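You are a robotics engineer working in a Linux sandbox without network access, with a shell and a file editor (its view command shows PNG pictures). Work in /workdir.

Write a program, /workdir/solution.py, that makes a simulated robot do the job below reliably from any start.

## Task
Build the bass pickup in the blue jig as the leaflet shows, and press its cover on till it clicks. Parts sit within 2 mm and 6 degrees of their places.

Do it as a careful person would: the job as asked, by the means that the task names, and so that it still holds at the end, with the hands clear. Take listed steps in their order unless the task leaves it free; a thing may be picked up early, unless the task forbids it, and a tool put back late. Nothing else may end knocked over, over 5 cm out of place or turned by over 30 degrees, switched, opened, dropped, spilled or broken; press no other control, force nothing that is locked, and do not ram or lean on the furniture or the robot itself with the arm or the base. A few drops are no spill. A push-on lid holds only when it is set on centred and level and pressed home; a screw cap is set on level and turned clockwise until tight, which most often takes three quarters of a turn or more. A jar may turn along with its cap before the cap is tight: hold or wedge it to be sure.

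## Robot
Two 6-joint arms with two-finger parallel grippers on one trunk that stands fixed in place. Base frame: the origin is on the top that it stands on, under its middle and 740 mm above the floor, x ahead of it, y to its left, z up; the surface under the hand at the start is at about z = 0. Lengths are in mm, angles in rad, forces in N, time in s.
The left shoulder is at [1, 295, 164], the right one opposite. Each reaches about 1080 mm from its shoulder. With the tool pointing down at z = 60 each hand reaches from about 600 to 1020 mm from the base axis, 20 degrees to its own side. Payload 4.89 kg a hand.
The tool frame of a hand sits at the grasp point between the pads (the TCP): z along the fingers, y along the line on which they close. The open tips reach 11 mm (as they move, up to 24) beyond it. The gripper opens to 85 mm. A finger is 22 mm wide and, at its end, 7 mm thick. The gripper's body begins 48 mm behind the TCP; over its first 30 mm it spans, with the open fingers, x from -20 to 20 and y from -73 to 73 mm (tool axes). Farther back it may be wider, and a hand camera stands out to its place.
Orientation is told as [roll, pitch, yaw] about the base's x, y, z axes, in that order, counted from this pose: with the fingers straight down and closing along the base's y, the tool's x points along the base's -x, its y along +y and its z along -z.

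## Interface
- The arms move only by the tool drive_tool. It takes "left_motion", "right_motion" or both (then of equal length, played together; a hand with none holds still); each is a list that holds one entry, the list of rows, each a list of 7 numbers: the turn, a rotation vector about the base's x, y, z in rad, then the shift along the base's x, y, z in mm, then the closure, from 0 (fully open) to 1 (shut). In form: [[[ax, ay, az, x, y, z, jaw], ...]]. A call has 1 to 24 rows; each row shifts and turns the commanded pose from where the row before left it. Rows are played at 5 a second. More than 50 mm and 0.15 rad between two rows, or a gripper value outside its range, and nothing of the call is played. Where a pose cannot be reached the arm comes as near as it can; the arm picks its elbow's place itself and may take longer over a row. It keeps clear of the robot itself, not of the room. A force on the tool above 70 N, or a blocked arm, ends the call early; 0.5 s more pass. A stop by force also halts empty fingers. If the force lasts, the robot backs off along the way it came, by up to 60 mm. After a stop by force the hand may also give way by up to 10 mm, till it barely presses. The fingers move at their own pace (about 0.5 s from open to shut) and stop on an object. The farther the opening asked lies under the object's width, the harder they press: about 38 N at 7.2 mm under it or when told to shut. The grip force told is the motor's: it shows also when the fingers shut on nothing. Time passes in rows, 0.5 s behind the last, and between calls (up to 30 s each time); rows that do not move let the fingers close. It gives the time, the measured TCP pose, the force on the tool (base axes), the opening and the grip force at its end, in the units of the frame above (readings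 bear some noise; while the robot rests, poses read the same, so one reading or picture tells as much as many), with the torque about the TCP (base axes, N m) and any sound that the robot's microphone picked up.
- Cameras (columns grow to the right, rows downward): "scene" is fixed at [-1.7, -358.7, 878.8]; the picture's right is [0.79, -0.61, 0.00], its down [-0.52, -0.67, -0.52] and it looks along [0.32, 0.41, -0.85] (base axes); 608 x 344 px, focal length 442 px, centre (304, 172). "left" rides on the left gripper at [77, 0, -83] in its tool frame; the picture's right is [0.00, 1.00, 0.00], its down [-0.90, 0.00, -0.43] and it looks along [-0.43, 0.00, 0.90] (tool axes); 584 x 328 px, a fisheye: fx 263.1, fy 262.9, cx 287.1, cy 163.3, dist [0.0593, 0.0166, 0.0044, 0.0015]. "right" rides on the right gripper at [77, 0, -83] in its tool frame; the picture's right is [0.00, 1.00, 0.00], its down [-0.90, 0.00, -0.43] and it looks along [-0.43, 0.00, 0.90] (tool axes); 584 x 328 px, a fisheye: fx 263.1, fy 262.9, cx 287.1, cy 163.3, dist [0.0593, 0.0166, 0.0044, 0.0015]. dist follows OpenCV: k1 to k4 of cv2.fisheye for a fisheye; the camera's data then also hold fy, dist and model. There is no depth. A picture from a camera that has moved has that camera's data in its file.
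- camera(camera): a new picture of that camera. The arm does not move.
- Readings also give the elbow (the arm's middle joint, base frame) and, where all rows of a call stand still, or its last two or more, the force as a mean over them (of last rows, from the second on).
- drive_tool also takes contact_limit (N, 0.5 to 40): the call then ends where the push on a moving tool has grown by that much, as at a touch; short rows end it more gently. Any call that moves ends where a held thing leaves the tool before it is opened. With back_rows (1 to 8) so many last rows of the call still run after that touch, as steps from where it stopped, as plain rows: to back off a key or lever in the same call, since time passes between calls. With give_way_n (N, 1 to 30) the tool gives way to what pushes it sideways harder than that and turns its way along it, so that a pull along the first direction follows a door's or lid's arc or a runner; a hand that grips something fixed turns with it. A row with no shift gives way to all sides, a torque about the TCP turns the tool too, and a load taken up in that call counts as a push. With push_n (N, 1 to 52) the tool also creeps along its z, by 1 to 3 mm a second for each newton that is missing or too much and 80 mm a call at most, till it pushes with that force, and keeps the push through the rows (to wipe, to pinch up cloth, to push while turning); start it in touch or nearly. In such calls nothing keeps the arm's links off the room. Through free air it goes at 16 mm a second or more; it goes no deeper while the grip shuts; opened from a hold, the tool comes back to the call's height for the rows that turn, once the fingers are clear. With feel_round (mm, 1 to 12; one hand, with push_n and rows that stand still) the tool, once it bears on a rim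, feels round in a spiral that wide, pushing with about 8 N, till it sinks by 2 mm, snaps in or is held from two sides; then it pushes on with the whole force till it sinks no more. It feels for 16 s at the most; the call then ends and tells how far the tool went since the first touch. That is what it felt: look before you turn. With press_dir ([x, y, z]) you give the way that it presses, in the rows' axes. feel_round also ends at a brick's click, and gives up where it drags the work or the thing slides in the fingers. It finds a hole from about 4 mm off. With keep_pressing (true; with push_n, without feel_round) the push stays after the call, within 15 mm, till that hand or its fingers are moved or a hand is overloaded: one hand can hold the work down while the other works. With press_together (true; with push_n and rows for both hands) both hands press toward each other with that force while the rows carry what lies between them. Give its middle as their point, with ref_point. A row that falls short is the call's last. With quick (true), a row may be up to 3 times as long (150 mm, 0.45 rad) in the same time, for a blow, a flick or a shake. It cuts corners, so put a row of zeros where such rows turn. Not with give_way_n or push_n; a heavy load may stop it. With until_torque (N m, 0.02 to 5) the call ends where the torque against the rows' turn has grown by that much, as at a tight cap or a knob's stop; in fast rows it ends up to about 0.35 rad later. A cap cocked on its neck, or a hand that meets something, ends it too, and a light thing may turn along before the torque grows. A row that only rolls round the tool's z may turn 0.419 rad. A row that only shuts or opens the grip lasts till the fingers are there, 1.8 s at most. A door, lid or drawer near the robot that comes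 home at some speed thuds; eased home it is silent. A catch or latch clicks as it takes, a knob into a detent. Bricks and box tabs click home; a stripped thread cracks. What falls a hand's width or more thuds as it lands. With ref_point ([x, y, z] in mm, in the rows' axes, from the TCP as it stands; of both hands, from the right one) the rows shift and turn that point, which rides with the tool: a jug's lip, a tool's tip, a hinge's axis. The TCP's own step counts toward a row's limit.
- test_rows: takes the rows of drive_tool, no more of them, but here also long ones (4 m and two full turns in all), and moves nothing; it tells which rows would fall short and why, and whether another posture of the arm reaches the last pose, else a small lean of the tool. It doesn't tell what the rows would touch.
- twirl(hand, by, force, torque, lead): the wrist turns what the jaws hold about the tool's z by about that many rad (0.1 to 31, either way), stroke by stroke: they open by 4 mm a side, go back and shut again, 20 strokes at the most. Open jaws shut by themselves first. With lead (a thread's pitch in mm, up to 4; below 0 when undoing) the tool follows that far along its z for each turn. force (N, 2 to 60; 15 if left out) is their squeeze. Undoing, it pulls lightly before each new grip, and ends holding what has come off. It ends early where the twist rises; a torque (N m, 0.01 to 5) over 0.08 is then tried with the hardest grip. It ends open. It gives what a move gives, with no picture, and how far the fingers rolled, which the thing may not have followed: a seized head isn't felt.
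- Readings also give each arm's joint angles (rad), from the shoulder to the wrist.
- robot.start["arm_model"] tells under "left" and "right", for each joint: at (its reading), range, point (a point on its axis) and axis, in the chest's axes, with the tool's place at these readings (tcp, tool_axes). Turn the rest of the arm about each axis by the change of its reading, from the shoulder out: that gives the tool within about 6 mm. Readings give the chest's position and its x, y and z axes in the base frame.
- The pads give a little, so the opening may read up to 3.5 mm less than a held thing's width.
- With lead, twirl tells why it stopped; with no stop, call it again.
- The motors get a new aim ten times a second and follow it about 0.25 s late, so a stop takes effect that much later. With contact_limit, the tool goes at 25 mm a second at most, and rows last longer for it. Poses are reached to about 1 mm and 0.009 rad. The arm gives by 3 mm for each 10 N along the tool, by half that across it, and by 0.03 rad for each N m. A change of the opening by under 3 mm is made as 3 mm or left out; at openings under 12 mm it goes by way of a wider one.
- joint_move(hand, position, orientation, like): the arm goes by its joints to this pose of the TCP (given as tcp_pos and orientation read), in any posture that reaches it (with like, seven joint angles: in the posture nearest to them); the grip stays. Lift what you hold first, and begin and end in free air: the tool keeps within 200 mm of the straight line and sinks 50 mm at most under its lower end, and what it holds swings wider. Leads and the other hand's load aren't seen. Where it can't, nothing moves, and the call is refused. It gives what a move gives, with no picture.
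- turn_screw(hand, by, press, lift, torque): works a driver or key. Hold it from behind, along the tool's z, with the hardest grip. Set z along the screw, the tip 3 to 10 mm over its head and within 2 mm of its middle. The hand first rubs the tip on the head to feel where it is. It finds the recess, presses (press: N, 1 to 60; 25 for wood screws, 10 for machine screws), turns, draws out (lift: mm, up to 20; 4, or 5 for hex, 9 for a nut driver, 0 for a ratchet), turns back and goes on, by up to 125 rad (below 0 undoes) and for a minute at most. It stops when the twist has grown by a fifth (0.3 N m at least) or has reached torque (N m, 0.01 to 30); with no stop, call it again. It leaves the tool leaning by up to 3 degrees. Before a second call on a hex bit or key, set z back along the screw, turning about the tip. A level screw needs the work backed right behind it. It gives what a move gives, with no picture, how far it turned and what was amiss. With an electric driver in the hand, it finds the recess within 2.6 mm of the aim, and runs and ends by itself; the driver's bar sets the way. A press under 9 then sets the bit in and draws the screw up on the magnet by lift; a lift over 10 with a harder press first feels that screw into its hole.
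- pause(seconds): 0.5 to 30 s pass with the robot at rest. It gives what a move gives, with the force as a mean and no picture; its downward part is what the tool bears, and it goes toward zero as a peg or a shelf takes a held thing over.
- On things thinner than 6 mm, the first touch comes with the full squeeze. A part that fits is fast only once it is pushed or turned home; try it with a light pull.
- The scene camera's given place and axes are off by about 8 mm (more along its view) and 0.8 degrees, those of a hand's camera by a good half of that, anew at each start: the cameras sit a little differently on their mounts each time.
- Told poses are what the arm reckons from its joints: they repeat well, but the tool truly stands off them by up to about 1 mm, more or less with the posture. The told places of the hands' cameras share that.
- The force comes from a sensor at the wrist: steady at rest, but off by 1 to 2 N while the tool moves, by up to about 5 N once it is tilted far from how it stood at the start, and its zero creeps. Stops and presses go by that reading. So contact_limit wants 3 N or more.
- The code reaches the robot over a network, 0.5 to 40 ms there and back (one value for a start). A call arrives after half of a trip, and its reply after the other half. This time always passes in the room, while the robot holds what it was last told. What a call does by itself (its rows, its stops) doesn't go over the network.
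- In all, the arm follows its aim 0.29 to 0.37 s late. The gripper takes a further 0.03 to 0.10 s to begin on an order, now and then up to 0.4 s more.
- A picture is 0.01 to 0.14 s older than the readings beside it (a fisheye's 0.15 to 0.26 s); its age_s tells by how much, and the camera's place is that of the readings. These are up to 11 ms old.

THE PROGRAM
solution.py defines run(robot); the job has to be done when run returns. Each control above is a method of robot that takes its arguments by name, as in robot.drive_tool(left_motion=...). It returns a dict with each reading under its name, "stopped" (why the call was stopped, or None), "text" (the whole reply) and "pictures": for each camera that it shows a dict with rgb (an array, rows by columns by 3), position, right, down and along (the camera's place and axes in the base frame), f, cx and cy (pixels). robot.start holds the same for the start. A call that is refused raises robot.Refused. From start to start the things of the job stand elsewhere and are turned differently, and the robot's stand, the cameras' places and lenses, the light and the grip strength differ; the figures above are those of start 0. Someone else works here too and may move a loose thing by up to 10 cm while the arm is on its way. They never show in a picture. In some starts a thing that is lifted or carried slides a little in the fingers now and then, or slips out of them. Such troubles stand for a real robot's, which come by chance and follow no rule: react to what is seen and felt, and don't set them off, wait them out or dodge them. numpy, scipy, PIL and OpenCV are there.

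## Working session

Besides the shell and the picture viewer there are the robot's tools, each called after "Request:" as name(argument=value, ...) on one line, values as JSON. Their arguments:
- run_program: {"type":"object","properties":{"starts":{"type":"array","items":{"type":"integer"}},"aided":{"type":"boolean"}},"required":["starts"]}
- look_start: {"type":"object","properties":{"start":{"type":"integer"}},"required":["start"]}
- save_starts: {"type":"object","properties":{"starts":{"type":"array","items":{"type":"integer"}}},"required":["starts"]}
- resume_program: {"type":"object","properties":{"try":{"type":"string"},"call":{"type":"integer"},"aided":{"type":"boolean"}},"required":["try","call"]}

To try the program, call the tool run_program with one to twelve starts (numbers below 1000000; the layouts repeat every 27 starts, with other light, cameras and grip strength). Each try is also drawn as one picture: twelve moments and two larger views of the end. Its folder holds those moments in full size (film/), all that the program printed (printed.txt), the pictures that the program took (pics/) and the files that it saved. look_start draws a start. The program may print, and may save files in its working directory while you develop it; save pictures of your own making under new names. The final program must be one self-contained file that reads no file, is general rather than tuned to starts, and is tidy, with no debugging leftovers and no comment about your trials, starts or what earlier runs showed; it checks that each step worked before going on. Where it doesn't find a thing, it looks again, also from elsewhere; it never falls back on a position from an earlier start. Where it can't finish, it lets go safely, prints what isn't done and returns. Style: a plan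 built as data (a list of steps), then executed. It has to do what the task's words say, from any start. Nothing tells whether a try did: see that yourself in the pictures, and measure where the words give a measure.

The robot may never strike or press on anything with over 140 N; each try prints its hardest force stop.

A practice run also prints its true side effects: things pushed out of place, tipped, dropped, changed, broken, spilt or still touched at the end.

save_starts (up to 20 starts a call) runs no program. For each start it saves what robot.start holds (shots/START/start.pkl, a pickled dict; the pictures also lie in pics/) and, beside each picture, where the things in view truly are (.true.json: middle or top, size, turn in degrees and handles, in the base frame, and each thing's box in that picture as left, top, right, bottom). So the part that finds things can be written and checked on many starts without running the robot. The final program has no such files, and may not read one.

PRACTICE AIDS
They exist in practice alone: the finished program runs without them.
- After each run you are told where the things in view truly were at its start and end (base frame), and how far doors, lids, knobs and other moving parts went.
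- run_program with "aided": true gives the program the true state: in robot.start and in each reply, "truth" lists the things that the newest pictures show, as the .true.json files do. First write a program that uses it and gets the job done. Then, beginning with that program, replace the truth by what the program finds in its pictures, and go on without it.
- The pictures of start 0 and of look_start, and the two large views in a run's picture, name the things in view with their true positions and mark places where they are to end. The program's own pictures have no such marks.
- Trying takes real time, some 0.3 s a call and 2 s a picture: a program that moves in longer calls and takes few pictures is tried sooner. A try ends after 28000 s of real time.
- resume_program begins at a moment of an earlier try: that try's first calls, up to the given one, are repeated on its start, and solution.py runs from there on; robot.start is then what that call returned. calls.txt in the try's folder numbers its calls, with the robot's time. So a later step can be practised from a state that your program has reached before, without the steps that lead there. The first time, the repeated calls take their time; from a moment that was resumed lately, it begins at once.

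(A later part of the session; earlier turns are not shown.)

View /workdir/v/m0.png

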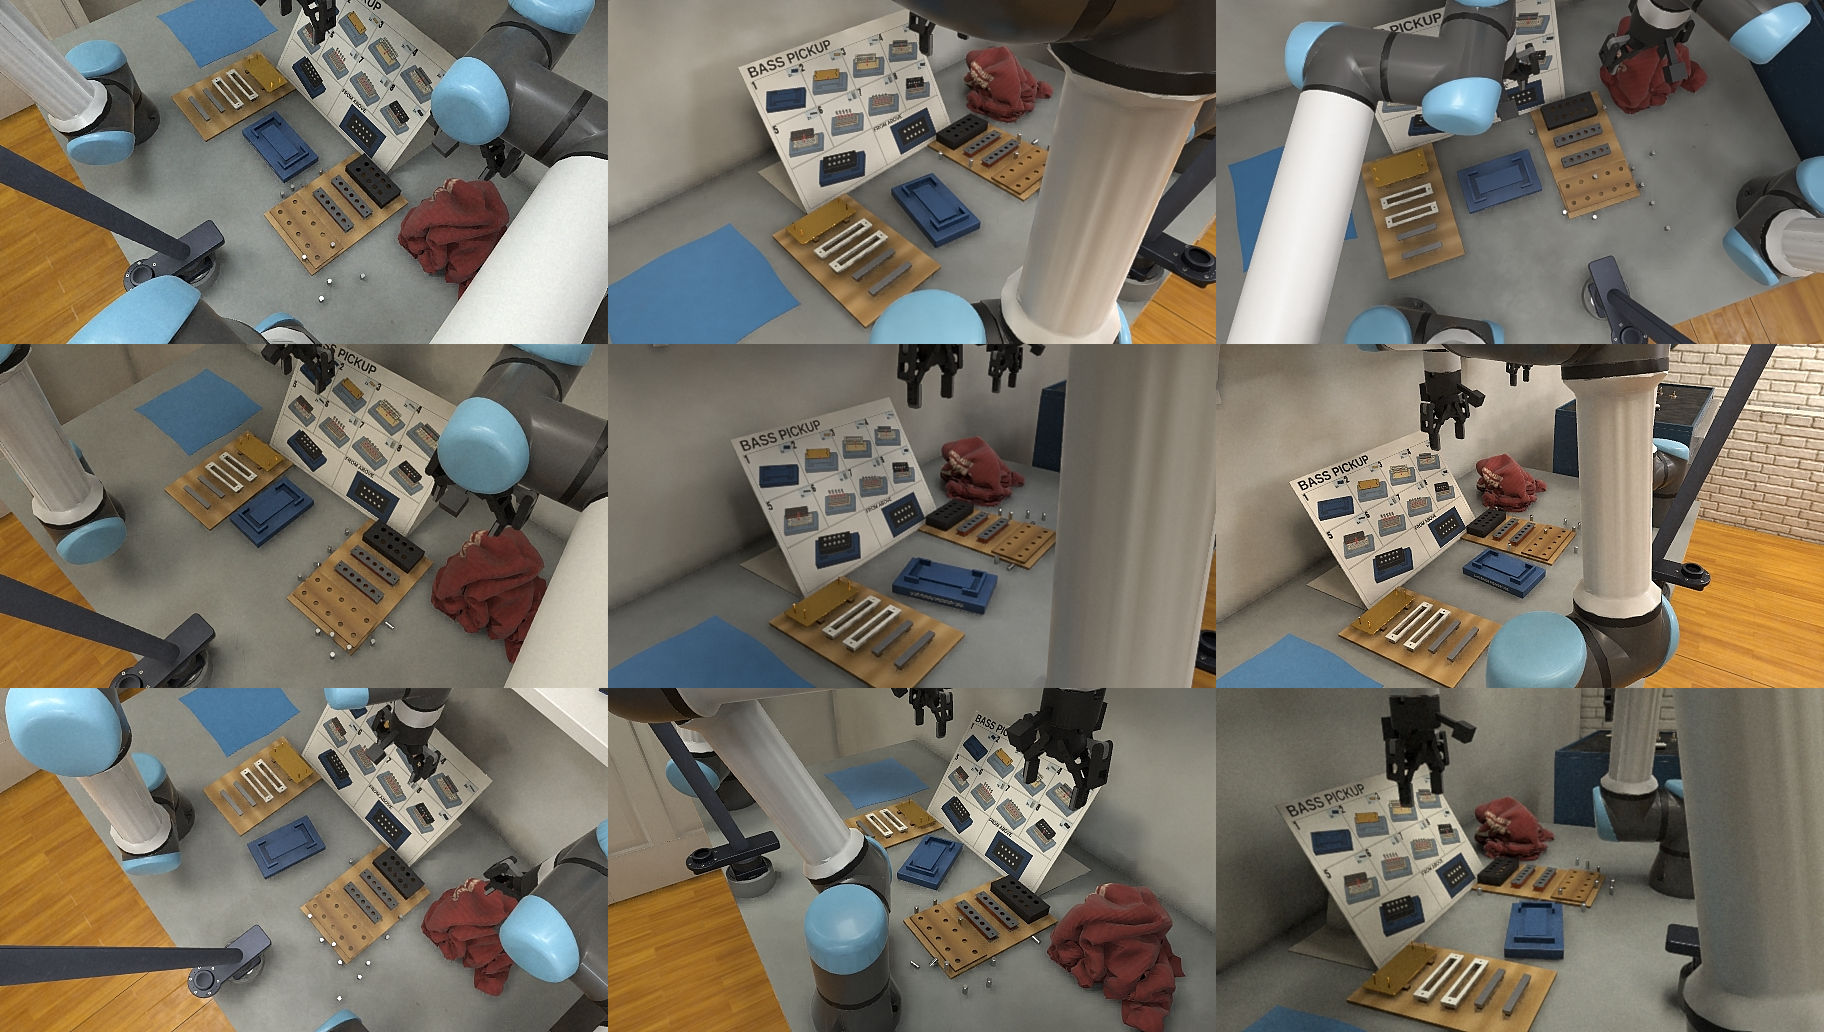

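View /workdir/v/m1.png

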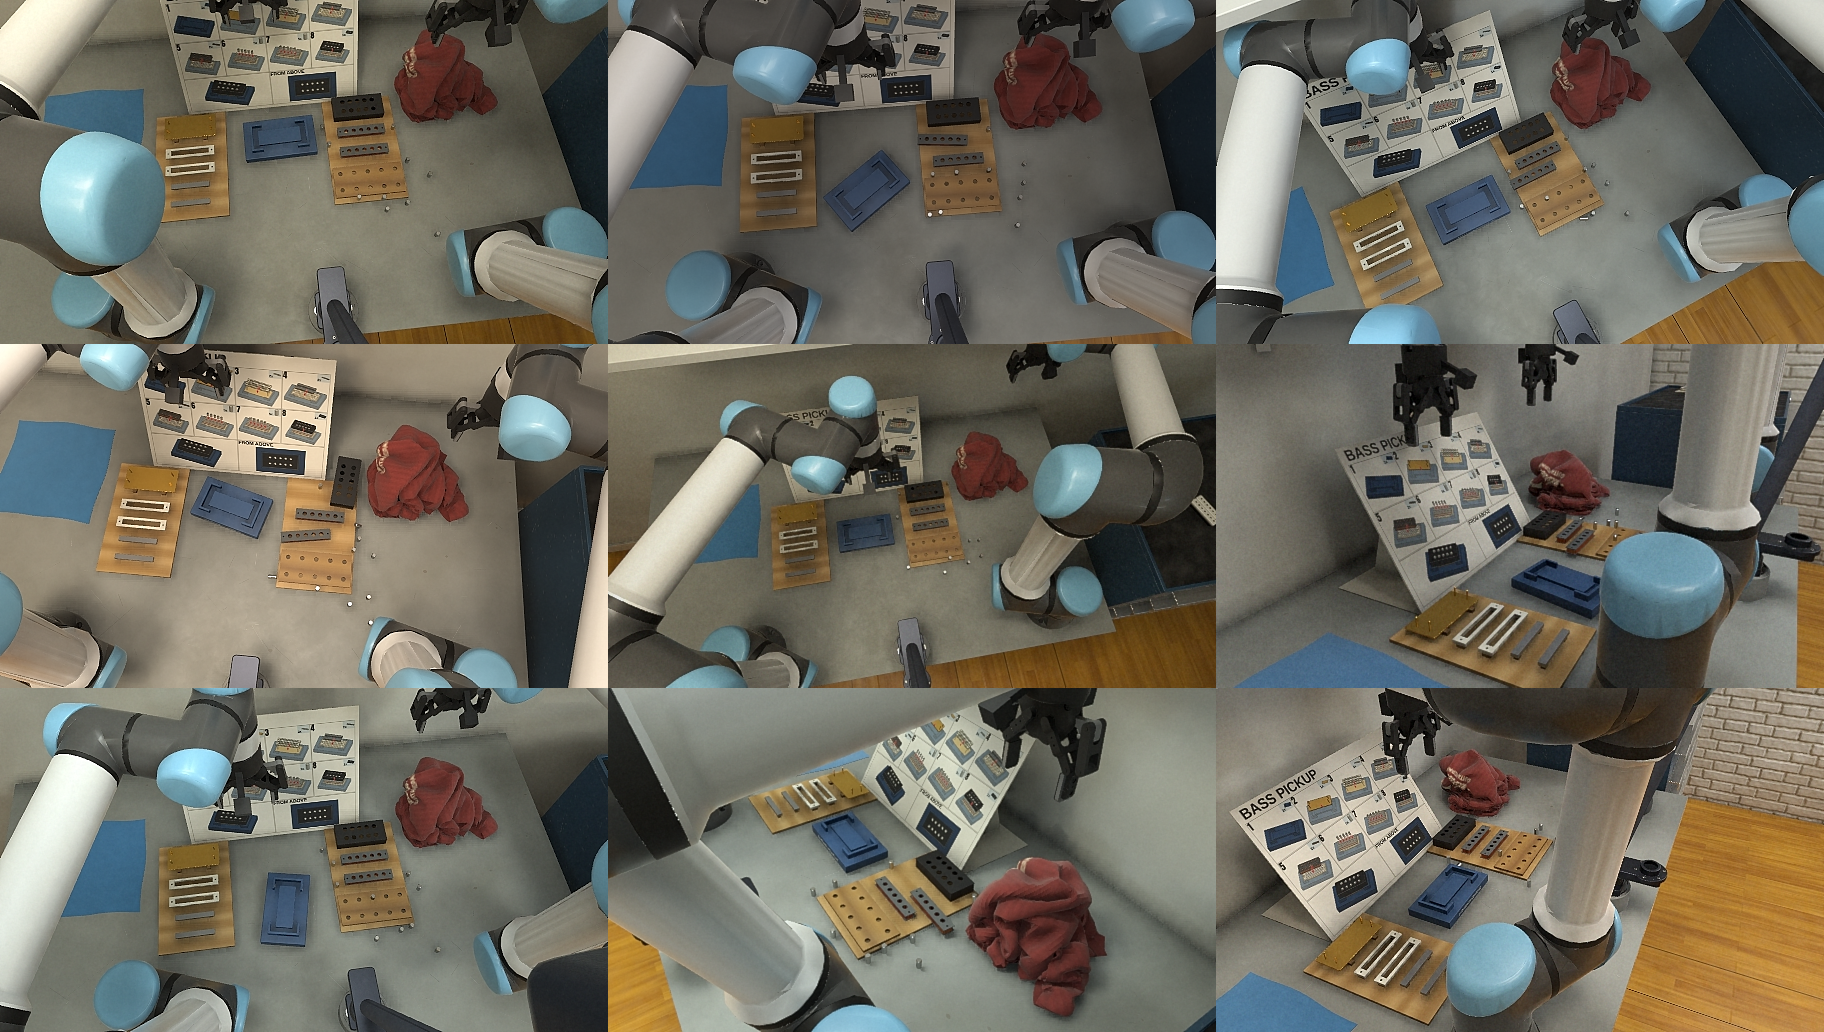

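View /workdir/v/m2.png

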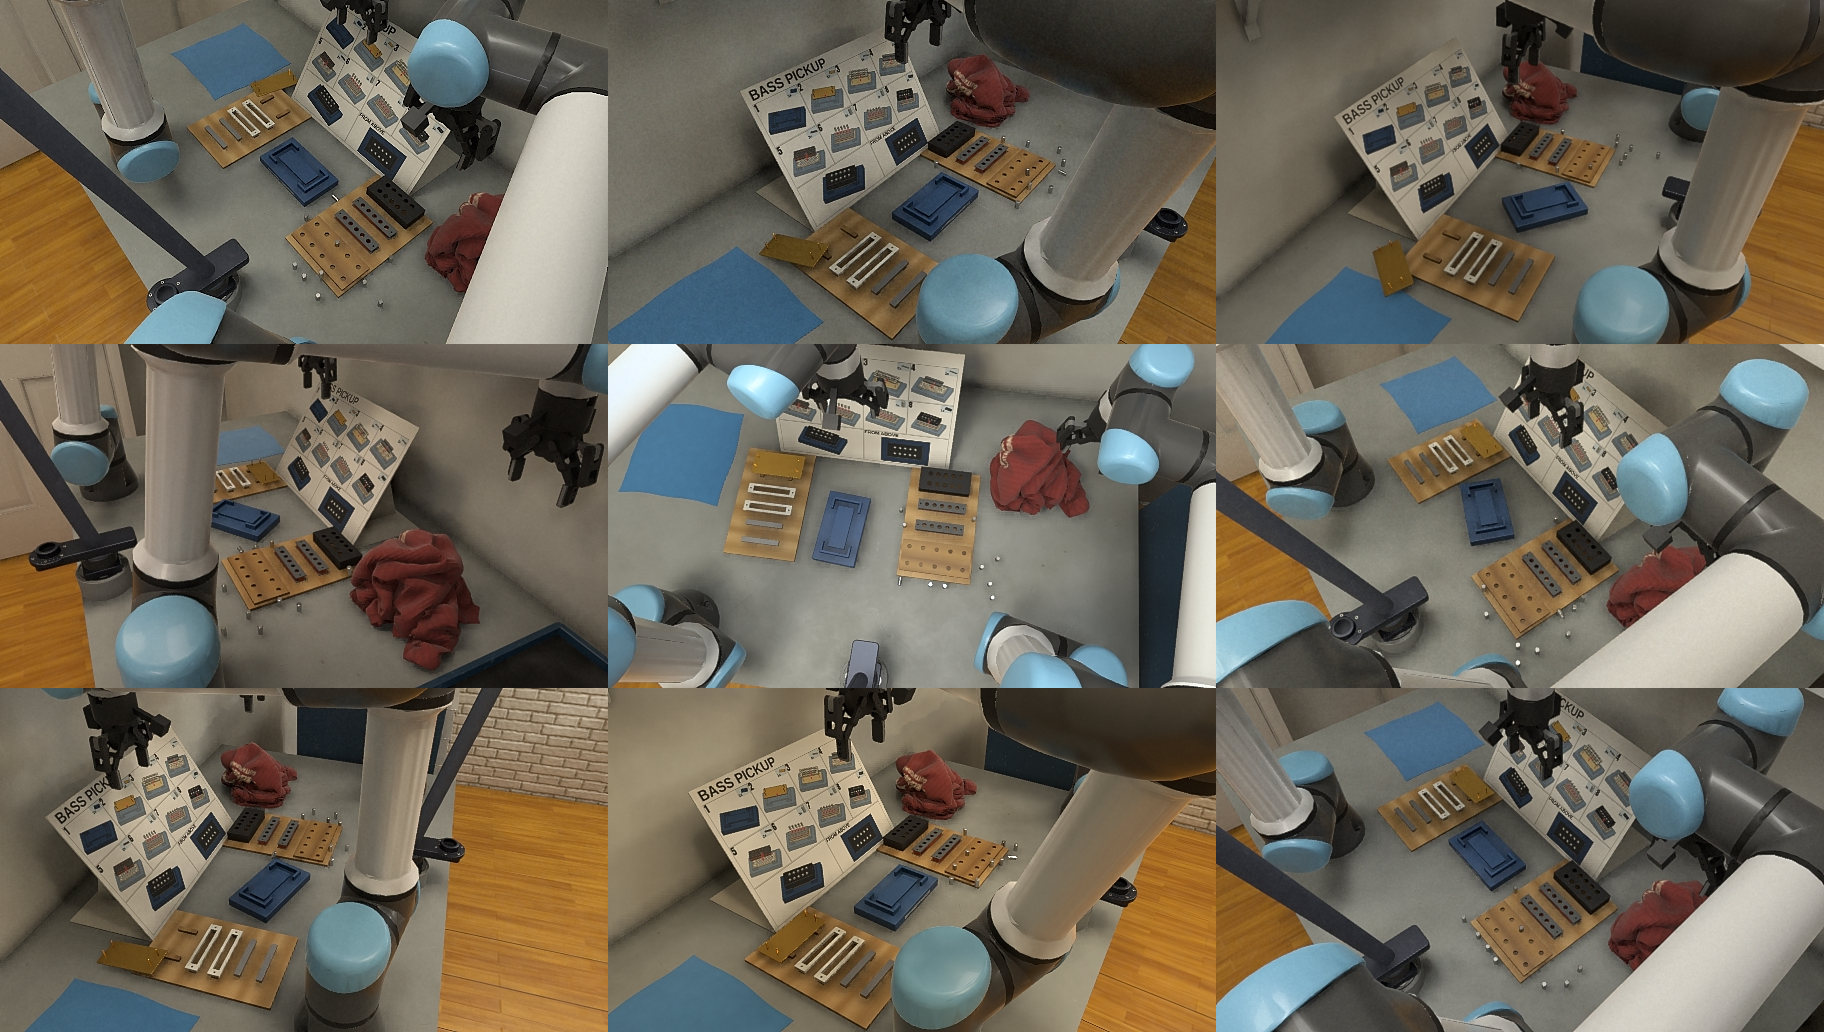

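```bash
cd /workdir; cat > dump.py <<'E'
import json,glob,pickle
import numpy as np
for s in range(27):
    seen={}
    for c in ['scene','left','right']:
        for t in json.load(open(f'shots/{s}/pics/000_{c}.true.json'))['things']:
            seen[(t['name'],tuple(t['centre']))]=t
    d=pickle.load(open(f'shots/{s}/start.pkl','rb'))
    m=sorted([t['centre'] for t in seen.values() if 'magnet' in t['name']])
    o=np.array(m[0][:2])-np.array([215,340])
    out=f'{s} off {o.astype(int).tolist()} L{np.round(d["left_tcp_pos"]).astype(int).tolist()} R{np.round(d["right_tcp_pos"]).astype(int).tolist()} '
    P=''
    for k in sorted(seen):
        t=seen[k]; c=np.array(t['centre']); c[:2]-=o; c=c.astype(int).tolist()
        n=t['name'].split()[-1]
        if n=='piece': P+=f" {c[0]},{c[1]}"+(f"^" if c[2]>12 else '')+(f"(t{t['tilt']} y{t['yaw']:.0f} z{c[2]})" if t['tilt'] else '')
        elif (n,c,t['yaw']) in [('baseplate',[410,340,25],-90),('coil',[303,-70,15],-90),('coil',[355,-70,15],-90),('bar',[215,340,18],-90),('bar',[257,340,18],-90),('frame',[297,340,18],-90),('frame',[341,340,18],-90)]: pass
        else: out+=f"{n}{c} y{t['yaw']:.0f}"+(f" t{t['tilt']} " if t['tilt'] else ' ')
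    print(out); print('     ',P)
E
python3 dump.py
```

```text
0 off [0, 0] L[368, 126, 350] R[424, -213, 300] jig[310, 135, 17] y-90 
       63,-203 164,-204 187,-120^ 239,27 258,-219 267,27 291,19(t31 y91 z10) 343,22
1 off [50, -50] L[386, 40, 317] R[560, -381, 276] jig[287, 162, 17] y-14 
       146,-214 168,-36 171,-93 272,-83^ 282,-172(t90 y2 z5) 311,-149^ 325,7^ 396,27
2 off [0, 0] L[372, 112, 340] R[362, -141, 315] jig[310, 135, 17] y-90 
       92,-181 165,-38 196,21 243,-162 250,-70^ 262,-218 399,-150^ 399,28
3 off [50, -50] L[526, 196, 252] R[411, -238, 315] jig[309, 188, 17] y177 
       169,-80 180,-106^ 183,-145^ 225,-169 231,27 277,20(t47 y-105 z9) 323,26 382,28
4 off [50, -200] L[384, -59, 339] R[515, -590, 260] jig[276, 165, 17] y-165 
       123,-212 151,-147 212,31(t90 y180 z5) 243,29 245,-212 281,-199 304,-154^ 338,-169
5 off [50, -50] L[474, 15, 298] R[580, -537, 331] jig[264, 102, 17] y174 
       149,-69 150,-152 185,-191 229,-194 301,8^ 325,-169 435,-153^ 464,-155
6 off [0, 0] L[470, 68, 290] R[392, -269, 339] jig[251, 157, 17] y169 
       118,-201 170,-142 170,-77 183,-194 183,-18^ 293,-168 348,-152^ 352,27
7 off [50, -300] L[475, -2, 274] R[388, -459, 347] jig[335, 145, 17] y-146 
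       172,-110(t56 y168 z9) 184,-135^ 218,24 230,-200 264,23 267,-168 272,-57^ 376,-168(t90 y1 z5)
8 off [50, -250] L[474, -34, 267] R[302, -775, 337] jig[253, 146, 17] y107 
       152,-68 157,-107 191,29 203,-178 250,-6^ 263,-213 288,26(t90 y-1 z5) 422,29
9 off [50, -50] L[551, 105, 270] R[397, -260, 352] jig[357, 126, 17] y91 
       155,-100 181,-96^ 187,-40^ 228,-212 269,-168 326,11^ 356,-148^ 377,21
10 off [0, 0] L[367, 127, 337] R[418, -226, 316] jig[250, 140, 17] y126 coil[353, -39, 15] y-96 
       144,-183 181,6^ 185,-18^ 238,-211 272,-62^ 272,-9^ 283,-218 369,-146^
11 off [50, -50] L[557, 66, 285] R[486, -279, 276] jig[310, 135, 17] y-90 coil[316, -37, 15] y-89 
       171,-117 172,-95(t90 y-24 z5) 220,-184 250,-38^ 260,22 272,-152^ 347,11^ 364,-153^
12 off [50, -50] L[543, 140, 285] R[465, -388, 333] jig[358, 138, 17] y-106 coil[303, -41, 15] y99 
       120,-199 155,-152 175,-193 203,25(t90 y-178 z5) 271,-200 308,-165 341,-161(t47 y-139 z9) 428,-65^
13 off [50, -50] L[386, 39, 325] R[653, -443, 282] jig[310, 135, 17] y-90 
       166,-162 179,-205 180,21 186,-108^ 231,-211 347,29 424,10^ 435,-153^
14 off [-7, 5] L[518, 215, 269] R[518, -214, 282] jig[276, 165, 17] y-10 baseplate[410, 345, 25] y-89 coil[324, -27, 15] y-90 coil[366, -66, 15] y-89 bar[215, 340, 18] y-89 bar[257, 341, 18] y-89 frame[297, 342, 18] y-89 frame[341, 343, 18] y-89 
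       160,-68 173,-131 174,11 220,-101^(t16 y55 z18) 261,-69^ 309,-167 325,-119^ 381,-176(t90 y-3 z5)
15 off [0, 0] L[345, 180, 334] R[510, -232, 282] jig[250, 132, 17] y-11 
       154,-61 167,-120 250,-70^ 263,-184 291,7^ 301,-167 347,7^ 392,29
16 off [0, 0] L[383, 61, 351] R[390, -270, 353] jig[310, 135, 17] y-90 coil[343, -134, 15] y89 
       180,30 193,-166 226,30 227,-162 260,-219 280,-169 344,12^ 427,-153^
17 off [0, 0] L[376, 97, 300] R[394, -264, 337] jig[310, 135, 17] y-90 
       79,-210 83,-177 168,28 170,-151 234,-169 273,-38^ 349,34(t90 y179 z5) 378,27
18 off [0, 0] L[524, 201, 266] R[352, -164, 335] jig[310, 135, 17] y-90 baseplate[449, 416, 18] y-13 
       148,-131 153,-82 154,-52 233,-215 244,24 250,-70^ 315,-161 329,25(t90 y-180 z5)
19 off [0, 0] L[367, 127, 340] R[410, -240, 310] jig[310, 135, 17] y-90 baseplate[443, 404, 20] y17 t9 
       149,-63 168,-168 180,26 186,-35^ 211,-71^(t20 y-9 z18) 269,-183 320,-150^ 393,25
20 off [50, -50] L[387, 36, 308] R[404, -248, 317] jig[257, 135, 17] y47 baseplate[455, 428, 17] y140 t12 
       73,-175 145,-175 148,-134 190,-206 210,-38^ 280,5^ 334,-163 375,25
21 off [50, -50] L[545, 132, 290] R[641, -426, 280] jig[269, 142, 17] y125 
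       157,-77 179,-213 231,34(t90 y-177 z5) 238,-164 261,20(t39 y95 z10) 266,-193 296,7^ 401,-150^
22 off [50, -50] L[469, 74, 323] R[478, -383, 258] jig[271, 157, 17] y-4 
       156,-207 167,-65 167,5(t90 y91 z5) 223,-178 247,-213 297,12^ 333,-148^ 336,26
23 off [0, 0] L[387, 39, 306] R[383, -282, 318] jig[298, 140, 17] y67 
       153,-198 158,-81 184,-30^ 198,-199 283,-162(t54 y109 z9) 312,-170 340,-163 417,28
24 off [0, 0] L[524, 201, 290] R[471, -305, 254] jig[278, 138, 17] y73 baseplate[466, 394, 18] y178 t8 
       150,-63 173,3 186,-39^ 189,-160 209,-196 272,-198 294,-168 313,19(t35 y30 z10)
25 off [0, 0] L[346, 176, 348] R[534, -172, 287] jig[310, 135, 17] y-90 
       161,-129(t90 y115 z5) 168,-167 185,14^ 186,-65^ 239,30 250,-70^ 250,-6^ 297,-153^
26 off [0, 0] L[381, 74, 301] R[396, -263, 321] jig[310, 135, 17] y-90 
       121,-186 173,-58 173,28 174,-23 212,-189 248,-213 250,-70^ 300,14^
```

```bash
cd /workdir; cat > base.py <<'E'
import numpy as np, pickle, time
from scipy.spatial.transform import Rotation as Rot
DOWN = np.diag([-1.0, 1.0, -1.0])
def rpy_R(o): return Rot.from_euler('xyz', o).as_matrix() @ DOWN
class Rig:
    def __init__(s, robot):
        s.r = robot; s.last = robot.start; s.jaw = {'left':0.0,'right':0.0}; s.shots=[]
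    def pose(s, h): return np.array(s.last[h+'_tcp_pos'],float), rpy_R(s.last[h+'_orientation'])
    def rows(s, h, p, R, jaw=None, step=45, astep=0.14):
        p0,R0 = s.pose(h)
        d = np.array(p,float)-p0; w = Rot.from_matrix(R@R0.T).as_rotvec()
        n = max(1,int(np.ceil(max(np.linalg.norm(d)/step, np.linalg.norm(w)/astep))))
        if jaw is not None: s.jaw[h]=jaw
        return [list(map(float,[*(w/n),*(d/n),s.jaw[h]])) for _ in range(n)]
    def go(s, h, p, o, jaw=None, step=45, **kw):
        R = rpy_R(o) if np.ndim(o)==1 else o
        rows = s.rows(h,p,R,jaw,step)
        while rows:
            s.last = s.r.drive_tool(**{h+'_motion':[rows[:24]]}, **kw); rows=rows[24:]
            if s.last['stopped']: print('STOP', s.last['stopped']); break
        return s.last
    def shot(s, cam, tag=''):
        r = s.r.camera(camera=cam)
        s.shots.append(dict(tag=tag, cam=cam, pic=r['pictures'][cam], rd={k:v for k,v in s.last.items() if k not in('pictures',)}, truth=r.get('truth')))
        return r
    def save(s): pickle.dump(s.shots, open('shots.pkl','wb'))
E
cat base.py > solution.py; cat >> solution.py <<'E'
def run(robot):
    g=Rig(robot)
    r=g.go('left',[330,135,250],[0,0,0]); print(r.keys(), r['text'], r['pictures'].keys())
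    r=g.shot('left'); print(r.keys(), r['text'])
    # leaflet
    for y in (230,60):
        g.go('left',[420,y,250],[0,-0.45,0]); g.shot('left')
        g.go('left',[400,y,140],[0,-0.45,0]); g.shot('left')
    print(g.last['text'])
    g.go('left',[345,135,70],[0,0,0]); g.shot('left')
    g.go('left',[345,135,150],[0,0,0])
    g.go('left',[420,340,150],[0,0,0]);
    g.go('left',[420,340,65],[0,0,0]); g.shot('left')
    g.go('left',[340,340,55],[0,0,0]); g.shot('left')
    g.go('left',[260,340,55],[0,0,0]); g.shot('left')
    print(g.last['text'])
    g.go('left',[300,340,250],[0,0,0])
    g.go('right',[400,-70,250],[0,0,0]); g.shot('right')
    g.go('right',[410,-70,75],[0,0,0]); g.shot('right')
    g.go('right',[340,-70,55],[0,0,0]); g.shot('right')
    g.go('right',[250,-70,55],[0,0,0]); g.shot('right')
    g.go('right',[290,10,55],[0,0,0]); g.shot('right')
    print(g.last['text'])
    g.go('right',[290,10,250],[0,0,0]); g.shot('right')
    g.go('right',[250,-100,250],[0,0,0]); g.shot('right')
    for p in ([63,-203,10],[63,-203,100],[150,-60,10],[310,135,30],[410,340,20],[460,420,20],[215,340,20]):
        for yaw in (0,1.57,-1.57,3.1):
            rows=g.rows('right',p,rpy_R([0,0,yaw]),step=200,astep=0.5)
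            print(p,yaw,robot.test_rows(right_motion=[rows])['text'])
    g.save()
E
```

```text
(no output)
```

Request:
run_program(starts=[0], aided=true)

```text
start 0: the program ran to its end; ended at 28 s after 63 calls; force stops 0; side effects: none; picture: runs/003_start0/film.png
truly, at the start (base frame, mm): blue pickup jig middle [310.0, 135.0, 17.0], turned -90.0 degrees; brass baseplate middle [410.0, 340.0, 25.0], turned -90.0 degrees; white spacer frame middle [297.0, 340.0, 18.0], turned -90.0 degrees; grey magnet bar middle [215.0, 340.0, 18.0], turned -90.0 degrees; copper-wound coil middle [303.0, -70.0, 15.0], turned -90.0 degrees; white spacer frame middle [341.0, 340.0, 18.0], turned -90.0 degrees; grey magnet bar middle [257.0, 340.0, 18.0], turned -90.0 degrees; copper-wound coil middle [355.0, -70.0, 15.0], turned -90.0 degrees; steel pole piece middle [239.0, 27.0, 10.0], turned 98.0 degrees; steel pole piece middle [267.0, 27.0, 10.0], turned 48.0 degrees; steel pole piece middle [63.0, -203.0, 10.0], turned -16.0 degrees; steel pole piece middle [187.0, -120.0, 18.0], turned -76.0 degrees; steel pole piece middle [258.0, -219.0, 10.0], turned 32.0 degrees; steel pole piece middle [291.0, 19.0, 10.0], turned 91.0 degrees; steel pole piece middle [343.0, 22.0, 10.0], turned -42.0 degrees; steel pole piece middle [164.0, -204.0, 10.0], turned 15.0 degrees
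truly, at the end (base frame, mm): blue pickup jig middle [310.0, 135.0, 17.0], turned -90.0 degrees; brass baseplate middle [410.0, 340.0, 25.0], turned -90.0 degrees; white spacer frame middle [297.0, 340.0, 18.0], turned -90.0 degrees; grey magnet bar middle [215.0, 340.0, 18.0], turned -90.0 degrees; copper-wound coil middle [303.0, -70.0, 15.0], turned -90.0 degrees; white spacer frame middle [341.0, 340.0, 18.0], turned -90.0 degrees; grey magnet bar middle [257.0, 340.0, 18.0], turned -90.0 degrees; copper-wound coil middle [355.0, -70.0, 15.0], turned -90.0 degrees; steel pole piece middle [239.0, 27.0, 10.0], turned 98.0 degrees; steel pole piece middle [267.0, 27.0, 10.0], turned 48.0 degrees; steel pole piece middle [63.0, -203.0, 10.0], turned -16.0 degrees; steel pole piece middle [187.0, -120.0, 18.0], turned -76.0 degrees; steel pole piece middle [258.0, -219.0, 10.0], turned 32.0 degrees; steel pole piece middle [291.0, 19.0, 10.0], turned 91.0 degrees; steel pole piece middle [343.0, 22.0, 10.0], turned -42.0 degrees; steel pole piece middle [164.0, -204.0, 10.0], turned 15.0 degrees
 mm and 0.471 rad; another posture of the arm reaches the last pose)
[63, -203, 100] 0 every row is in reach
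[63, -203, 100] 1.57 every row is in reach
[63, -203, 100] -1.57 every row is in reach
[63, -203, 100] 3.1 every row is in reach
[150, -60, 10] 0 every row is in reach
[150, -60, 10] 1.57 every row is in reach
[150, -60, 10] -1.57 every row is in reach
[150, -60, 10] 3.1 every row is in reach
[310, 135, 30] 0 every row is in reach
[310, 135, 30] 1.57 every row is in reach
[310, 135, 30] -1.57 every row is in reach
[310, 135, 30] 3.1 every row is in reach
[410, 340, 20] 0 every row is in reach
[410, 340, 20] 1.57 every row is in reach
[410, 340, 20] -1.57 every row is in reach
[410, 340, 20] 3.1 every row is in reach
[460, 420, 20] 0 right hand would fall short: row 4 (row 4: joint 3 at its end (1 is at the shoulder); short by 11.0 mm and 0.0 rad; no clear posture reaches the last pose from here; it does with the tool turned by [0.524, 0.0, 0.0] rad about the base axes)
[460, 420, 20] 1.57 right hand would fall short: row 4 (row 4: joint 3 at its end (1 is at the shoulder); short by 9.0 mm and 0.017 rad; no clear posture reaches the last pose from here; it does with the tool turned by [0.524, 0.0, 0.0] rad about the base axes)
[460, 420, 20] -1.57 right hand would fall short: row 4 (row 4: joint 3 at its end (1 is at the shoulder); short by 9.0 mm and 0.017 rad; no clear posture reaches the last pose from here; it does with the tool turned by [0.524, 0.0, 0.0] rad about the base axes)
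[460, 420, 20] 3.1 right hand would fall short: row 7 (row 7: joint 3 at its end (1 is at the shoulder); short by 9.0 mm and 0.035 rad; no clear posture reaches the last pose from here; it does with the tool turned by [0.524, -0.017, 0.0] rad about the base axes)
[215, 340, 20] 0 right hand would fall short: row 3 (row 3: the arm would meet the other arm; short by 153.0 mm and 0.0 rad; no clear posture reaches the last pose from here)
[215, 340, 20] 1.57 right hand would fall short: row 3, 4 (row 3: the arm would meet the other arm; short by 34.0 mm and 0.105 rad; no clear posture reaches the last pose from here)
[215, 340, 20] -1.57 right hand would fall short: row 3, 4 (row 3: the arm would meet the other arm; short by 45.0 mm and 0.14 rad; no clear posture reaches the last pose from here)
[215, 340, 20] 3.1 right hand would fall short: row 6, 7 (row 6: the arm would meet the other arm; short by 52.0 mm and 0.332 rad; no clear posture reaches the last pose from here)
```

```bash
cd /workdir; ls -R runs/003_start0 | head -70; head -c 6000 runs/003_start0/printed.txt; head -20 runs/003_start0/calls.txt
```

```text
runs/003_start0:
calls.txt
film
film.png
pics
printed.txt
shots.pkl
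solution.py

runs/003_start0/film:
00_0s.png
01_6s.png
02_6s.png
03_12s.png
04_12s.png
05_17s.png
06_17s.png
07_23s.png
08_23s.png
09_28s.png
10_28s.png
11_28s.png

runs/003_start0/pics:
000_left.json
000_left.png
000_right.json
000_right.png
000_scene.json
000_scene.png
002_left.json
002_left.png
004_left.json
004_left.png
006_left.json
006_left.png
009_left.json
009_left.png
011_left.json
011_left.png
013_left.json
013_left.png
018_left.json
018_left.png
020_left.json
020_left.png
022_left.json
022_left.png
026_right.json
026_right.png
028_right.json
028_right.png
030_right.json
030_right.png
033_right.json
033_right.png
035_right.json
035_right.png
037_right.json
037_right.png
039_right.json
039_right.png
dict_keys(['stopped', 'text', 'time', 'left_tcp_pos', 'left_orientation', 'left_contact_force', 'left_torque', 'left_width', 'left_finger_force', 'left_joint angles', 'left_elbow', 'right_tcp_pos', 'right_orientation', 'right_contact_force', 'right_torque', 'right_width', 'right_finger_force', 'right_joint angles', 'right_elbow', "left joints allow a turn about the tool's z of", 'chest position', 'chest axes', 'truth', 'pictures']) time: 1.3
left_tcp_pos: [330.0, 134.7, 250.6]
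left_orientation: [0.005, 0.002, 0.003]
left_contact_force: [0.1, 0.3, 0.6]
left_torque: [-0.01, 0.01, 0.02]
left_width: 85.1
left_finger_force: 0.1
left_joint angles: [0.468, -0.269, 0.0, 2.047, 1.773, 1.574, 0.471]
left_elbow: [-44.0, 465.1, 574.0]
right_tcp_pos: [424.0, -213.3, 300.3]
right_orientation: [0.0, 0.0, 0.0]
right_contact_force: [0.1, -0.2, 0.1]
right_torque: [0.03, 0.02, 0.0]
right_width: 85.1
right_finger_force: 0.0
right_joint angles: [0.19, -0.222, 0.0, 1.887, 1.663, 1.571, 0.19]
right_elbow: [-32.9, -430.9, 579.0]
left joints allow a turn about the tool's z of: [3.491, -2.443]
chest position: [-0.0, -0.0, 164.0]
chest axes: [[1.0, 0.0, 0.0], [0.0, 1.0, 0.0], [0.0, 0.0, 1.0]] dict_keys([])
dict_keys(['stopped', 'text', 'taken', 'truth', 'pictures']) taken
time: 7.3
left_tcp_pos: [399.6, 59.5, 140.0]
left_orientation: [0.002, -0.454, -0.002]
left_contact_force: [0.7, 0.3, -0.8]
left_torque: [-0.05, 0.02, -0.03]
left_width: 85.1
left_finger_force: 0.0
left_joint angles: [0.679, 0.063, 0.0, 2.253, 2.679, 1.85, 0.627]
left_elbow: [76.0, 397.9, 587.8]
right_tcp_pos: [424.0, -213.3, 300.3]
right_orientation: [0.0, 0.0, 0.0]
right_contact_force: [0.2, -0.1, 0.1]
right_torque: [0.03, 0.04, 0.0]
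right_width: 85.1
right_finger_force: 0.0
right_joint angles: [0.19, -0.222, 0.0, 1.887, 1.663, 1.571, 0.19]
right_elbow: [-32.9, -430.9, 579.0]
left joints allow a turn about the tool's z of: [3.665, -2.443]
chest position: [-0.0, -0.0, 164.0]
chest axes: [[1.0, 0.0, 0.0], [0.0, 1.0, 0.0], [0.0, 0.0, 1.0]]
time: 15.4
left_tcp_pos: [273.9, 339.7, 55.1]
left_orientation: [0.004, 0.0, -0.004]
left_contact_force: [0.6, 0.2, -0.5]
left_torque: [0.0, 0.07, 0.0]
left_width: 85.1
left_finger_force: 0.0
left_joint angles: [-0.265, -0.604, 0.0, 2.761, 2.159, 1.574, -0.269]
left_elbow: [-170.9, 349.9, 513.9]
left hand out of reach, approached as far as the arm can: row 2 (row 2: the arm would meet the robot's body; short by 14.0 mm and 0.0 rad)
right_tcp_pos: [424.0, -213.3, 300.2]
right_orientation: [0.0, 0.0, 0.0]
right_contact_force: [0.0, 0.2, -0.2]
right_torque: [-0.03, -0.01, 0.01]
right_width: 85.1
right_finger_force: 0.1
right_joint angles: [0.19, -0.222, 0.0, 1.885, 1.663, 1.571, 0.19]
right_elbow: [-32.9, -430.9, 579.0]
left joints allow a turn about the tool's z of: [2.793, 0.0]
chest position: [-0.0, -0.0, 164.0]
chest axes: [[1.0, 0.0001, 0.0], [-0.0001, 1.0, 0.0], [0.0, 0.0, 1.0]]
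time: 23.9
left_tcp_pos: [299.6, 340.5, 250.0]
left_orientation: [0.0, 0.0, 0.005]
left_contact_force: [0.0, 0.0, -0.7]
left_torque: [0.01, 0.0, -0.01]
left_width: 85.1
left_finger_force: 0.1
left_joint angles: [-0.239, -0.714, 0.0, 2.267, 1.555, 1.571, -0.234]
left_elbow: [-208.9, 347.1, 485.1]
right_tcp_pos: [290.3, 10.9, 55.6]
right_orientation: [-0.002, 0.007, 0.0]
right_contact_force: [-0.3, -1.1, -0.9]
right_torque: [0.19, -0.06, 0.0]
right_width: 85.1
right_finger_force: 0.0
right_joint angles: [0.799, 0.229, 0.0, 2.136, 2.36, 1.566, 0.799]
right_elbow: [121.9, -346.0, 578.1]
right joints allow a turn about the tool's z of: [2.269, -3.84]
chest position: [-0.0, -0.0, 164.0]
chest axes: [[1.0, 0.0, 0.0], [0.0, 1.0, 0.0], [0.0, 0.0, 1.0]]
[63, -203, 10] 0 right hand would fall short: row 2 (row 2: the arm would meet the robot's body; short by 46.0 mm and 0.0 rad; another posture of the arm reaches the last pose)
[63, -203, 10] 1.57 right hand would fall short: row 4 (row 4: the arm would meet the robot's body; short by 47.0 mm and 0.227 rad; another posture of the arm reaches the last pose)
[63, -203, 10] -1.57 right hand would fall short: row 4 (row 4: the arm would meet the robot's body; short by 48.0 mm and 0.227 rad; another posture of the arm reaches the last pose)
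[63, -203, 10] 3.1 right hand would fall short: row 7 (row 7: the arm would meet the robot's body; short by 48.0 mm and 0.471 rad; another posture of the arm reaches the last pose)
[63, -203, 100] 0 every row is in reach
[63, -203, 100] 1.57 every row is in reach
[63, -203, 100] -1.57 every row is in reach
[63, -203, 100] 3.1 every row is in reach
[150, -60, 10] 0 every row is in reach
[150, -60, 10] 1.57 every row is in reach
[150, -60, 10] -1.57 every row is in reach
[150, -60, 10] 3.1 every row is in reach
[310, 135, 30] 0 every row is in reach
[310, 135, 30] 1.57 every row is in reach
[310, 135, 30] -1.57 every row is in reach
[310, 135, 30] 3.1 every row is in reach
[410, 340, 20] 0 every row is in reach
[410, 340, 20] 1.57 every row is in reach
[410, 340, 20] -1.57 every row is in reach
[410, 340, 20] 3.1 every row is in reach
[460, 420, 20] 0 right hand would fall short: row 4 (row 4: joint 3 at its end (1 is at the shoulder); short by 11.0 mm and 0.0 rad; no clear posture reaches the last pose from here; it does with the tool turned by [0.524, 0.0, 0.0] rad about the base axes)
[460, 420, 20] 1.57 right hand would fall short: row 4 (row 4: joint 3 at its end (1 is at the shoulder); short by 9.0 mm and 0.017 rad; no clear posture reaches the last pose from here; it does with the tool turned by [0.524, 0.0, 0.0] rad about the base axes)
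[460, 420, 20] -1.57 right hand would fall short: row 4 (row 4: joint 3 at its end (1 is at the shoulder); short by 9.0 mm and 0.017 rad; no clear posture reaches the last pose from here; it does with the tool turned by [0.524, 0.0, 0.0] rad about the base axes)
[460, 420, 20] 3.1 right hand would fall short: row 7 (row 7: joint 3 at its end (1 is at the shoulder); short by 9.0 mm and 0.035 rad; no clear posture reaches the l1 1.3 s drive_tool
2 1.4 s camera
3 2.9 s drive_tool
4 2.9 s camera
5 4.2 s drive_tool
6 4.3 s camera
7 6.0 s drive_tool
8 6.0 s camera
9 7.3 s drive_tool
10 7.4 s camera
11 8.9 s drive_tool
12 8.9 s camera
13 10.0 s drive_tool
14 12.0 s drive_tool
15 13.1 s drive_tool
16 13.1 s camera
17 14.2 s drive_tool
18 14.3 s camera
19 15.4 s drive_tool
20 15.4 s camera
```

```bash
cd /workdir; cat > mont.py <<'E'
import sys
from PIL import Image
def mont(files,out,cols=2,scale=1.5,rot=0,crop=None):
    ims=[Image.open(f).convert('RGB') for f in files]
    if crop: ims=[i.crop(crop) for i in ims]
    ims=[i.rotate(rot).resize((int(i.width*scale),int(i.height*scale)),Image.LANCZOS) for i in ims]
    w,h=max(i.width for i in ims),max(i.height for i in ims)
    M=Image.new('RGB',(w*cols,h*((len(ims)+cols-1)//cols)))
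    for k,i in enumerate(ims): M.paste(i,(w*(k%cols),h*(k//cols)))
    M.save(out)
E
python3 -c "
from mont import *
d='runs/003_start0/pics/'
mont([d+x+'_left.png' for x in ['004','009','006','011']],'v/a.png',2,1.6,180)
mont([d+x+'_left.png' for x in ['013','018','020','022']],'v/b.png',2,1.6)
mont([d+x+'_right.png' for x in ['028','030','033','035']],'v/c.png',2,1.6)
"; ls runs/003_start0/pics/*png
```

```text
runs/003_start0/pics/000_left.png
runs/003_start0/pics/000_right.png
runs/003_start0/pics/000_scene.png
runs/003_start0/pics/002_left.png
runs/003_start0/pics/004_left.png
runs/003_start0/pics/006_left.png
runs/003_start0/pics/009_left.png
runs/003_start0/pics/011_left.png
runs/003_start0/pics/013_left.png
runs/003_start0/pics/018_left.png
runs/003_start0/pics/020_left.png
runs/003_start0/pics/022_left.png
runs/003_start0/pics/026_right.png
runs/003_start0/pics/028_right.png
runs/003_start0/pics/030_right.png
runs/003_start0/pics/033_right.png
runs/003_start0/pics/035_right.png
runs/003_start0/pics/037_right.png
runs/003_start0/pics/039_right.png
```

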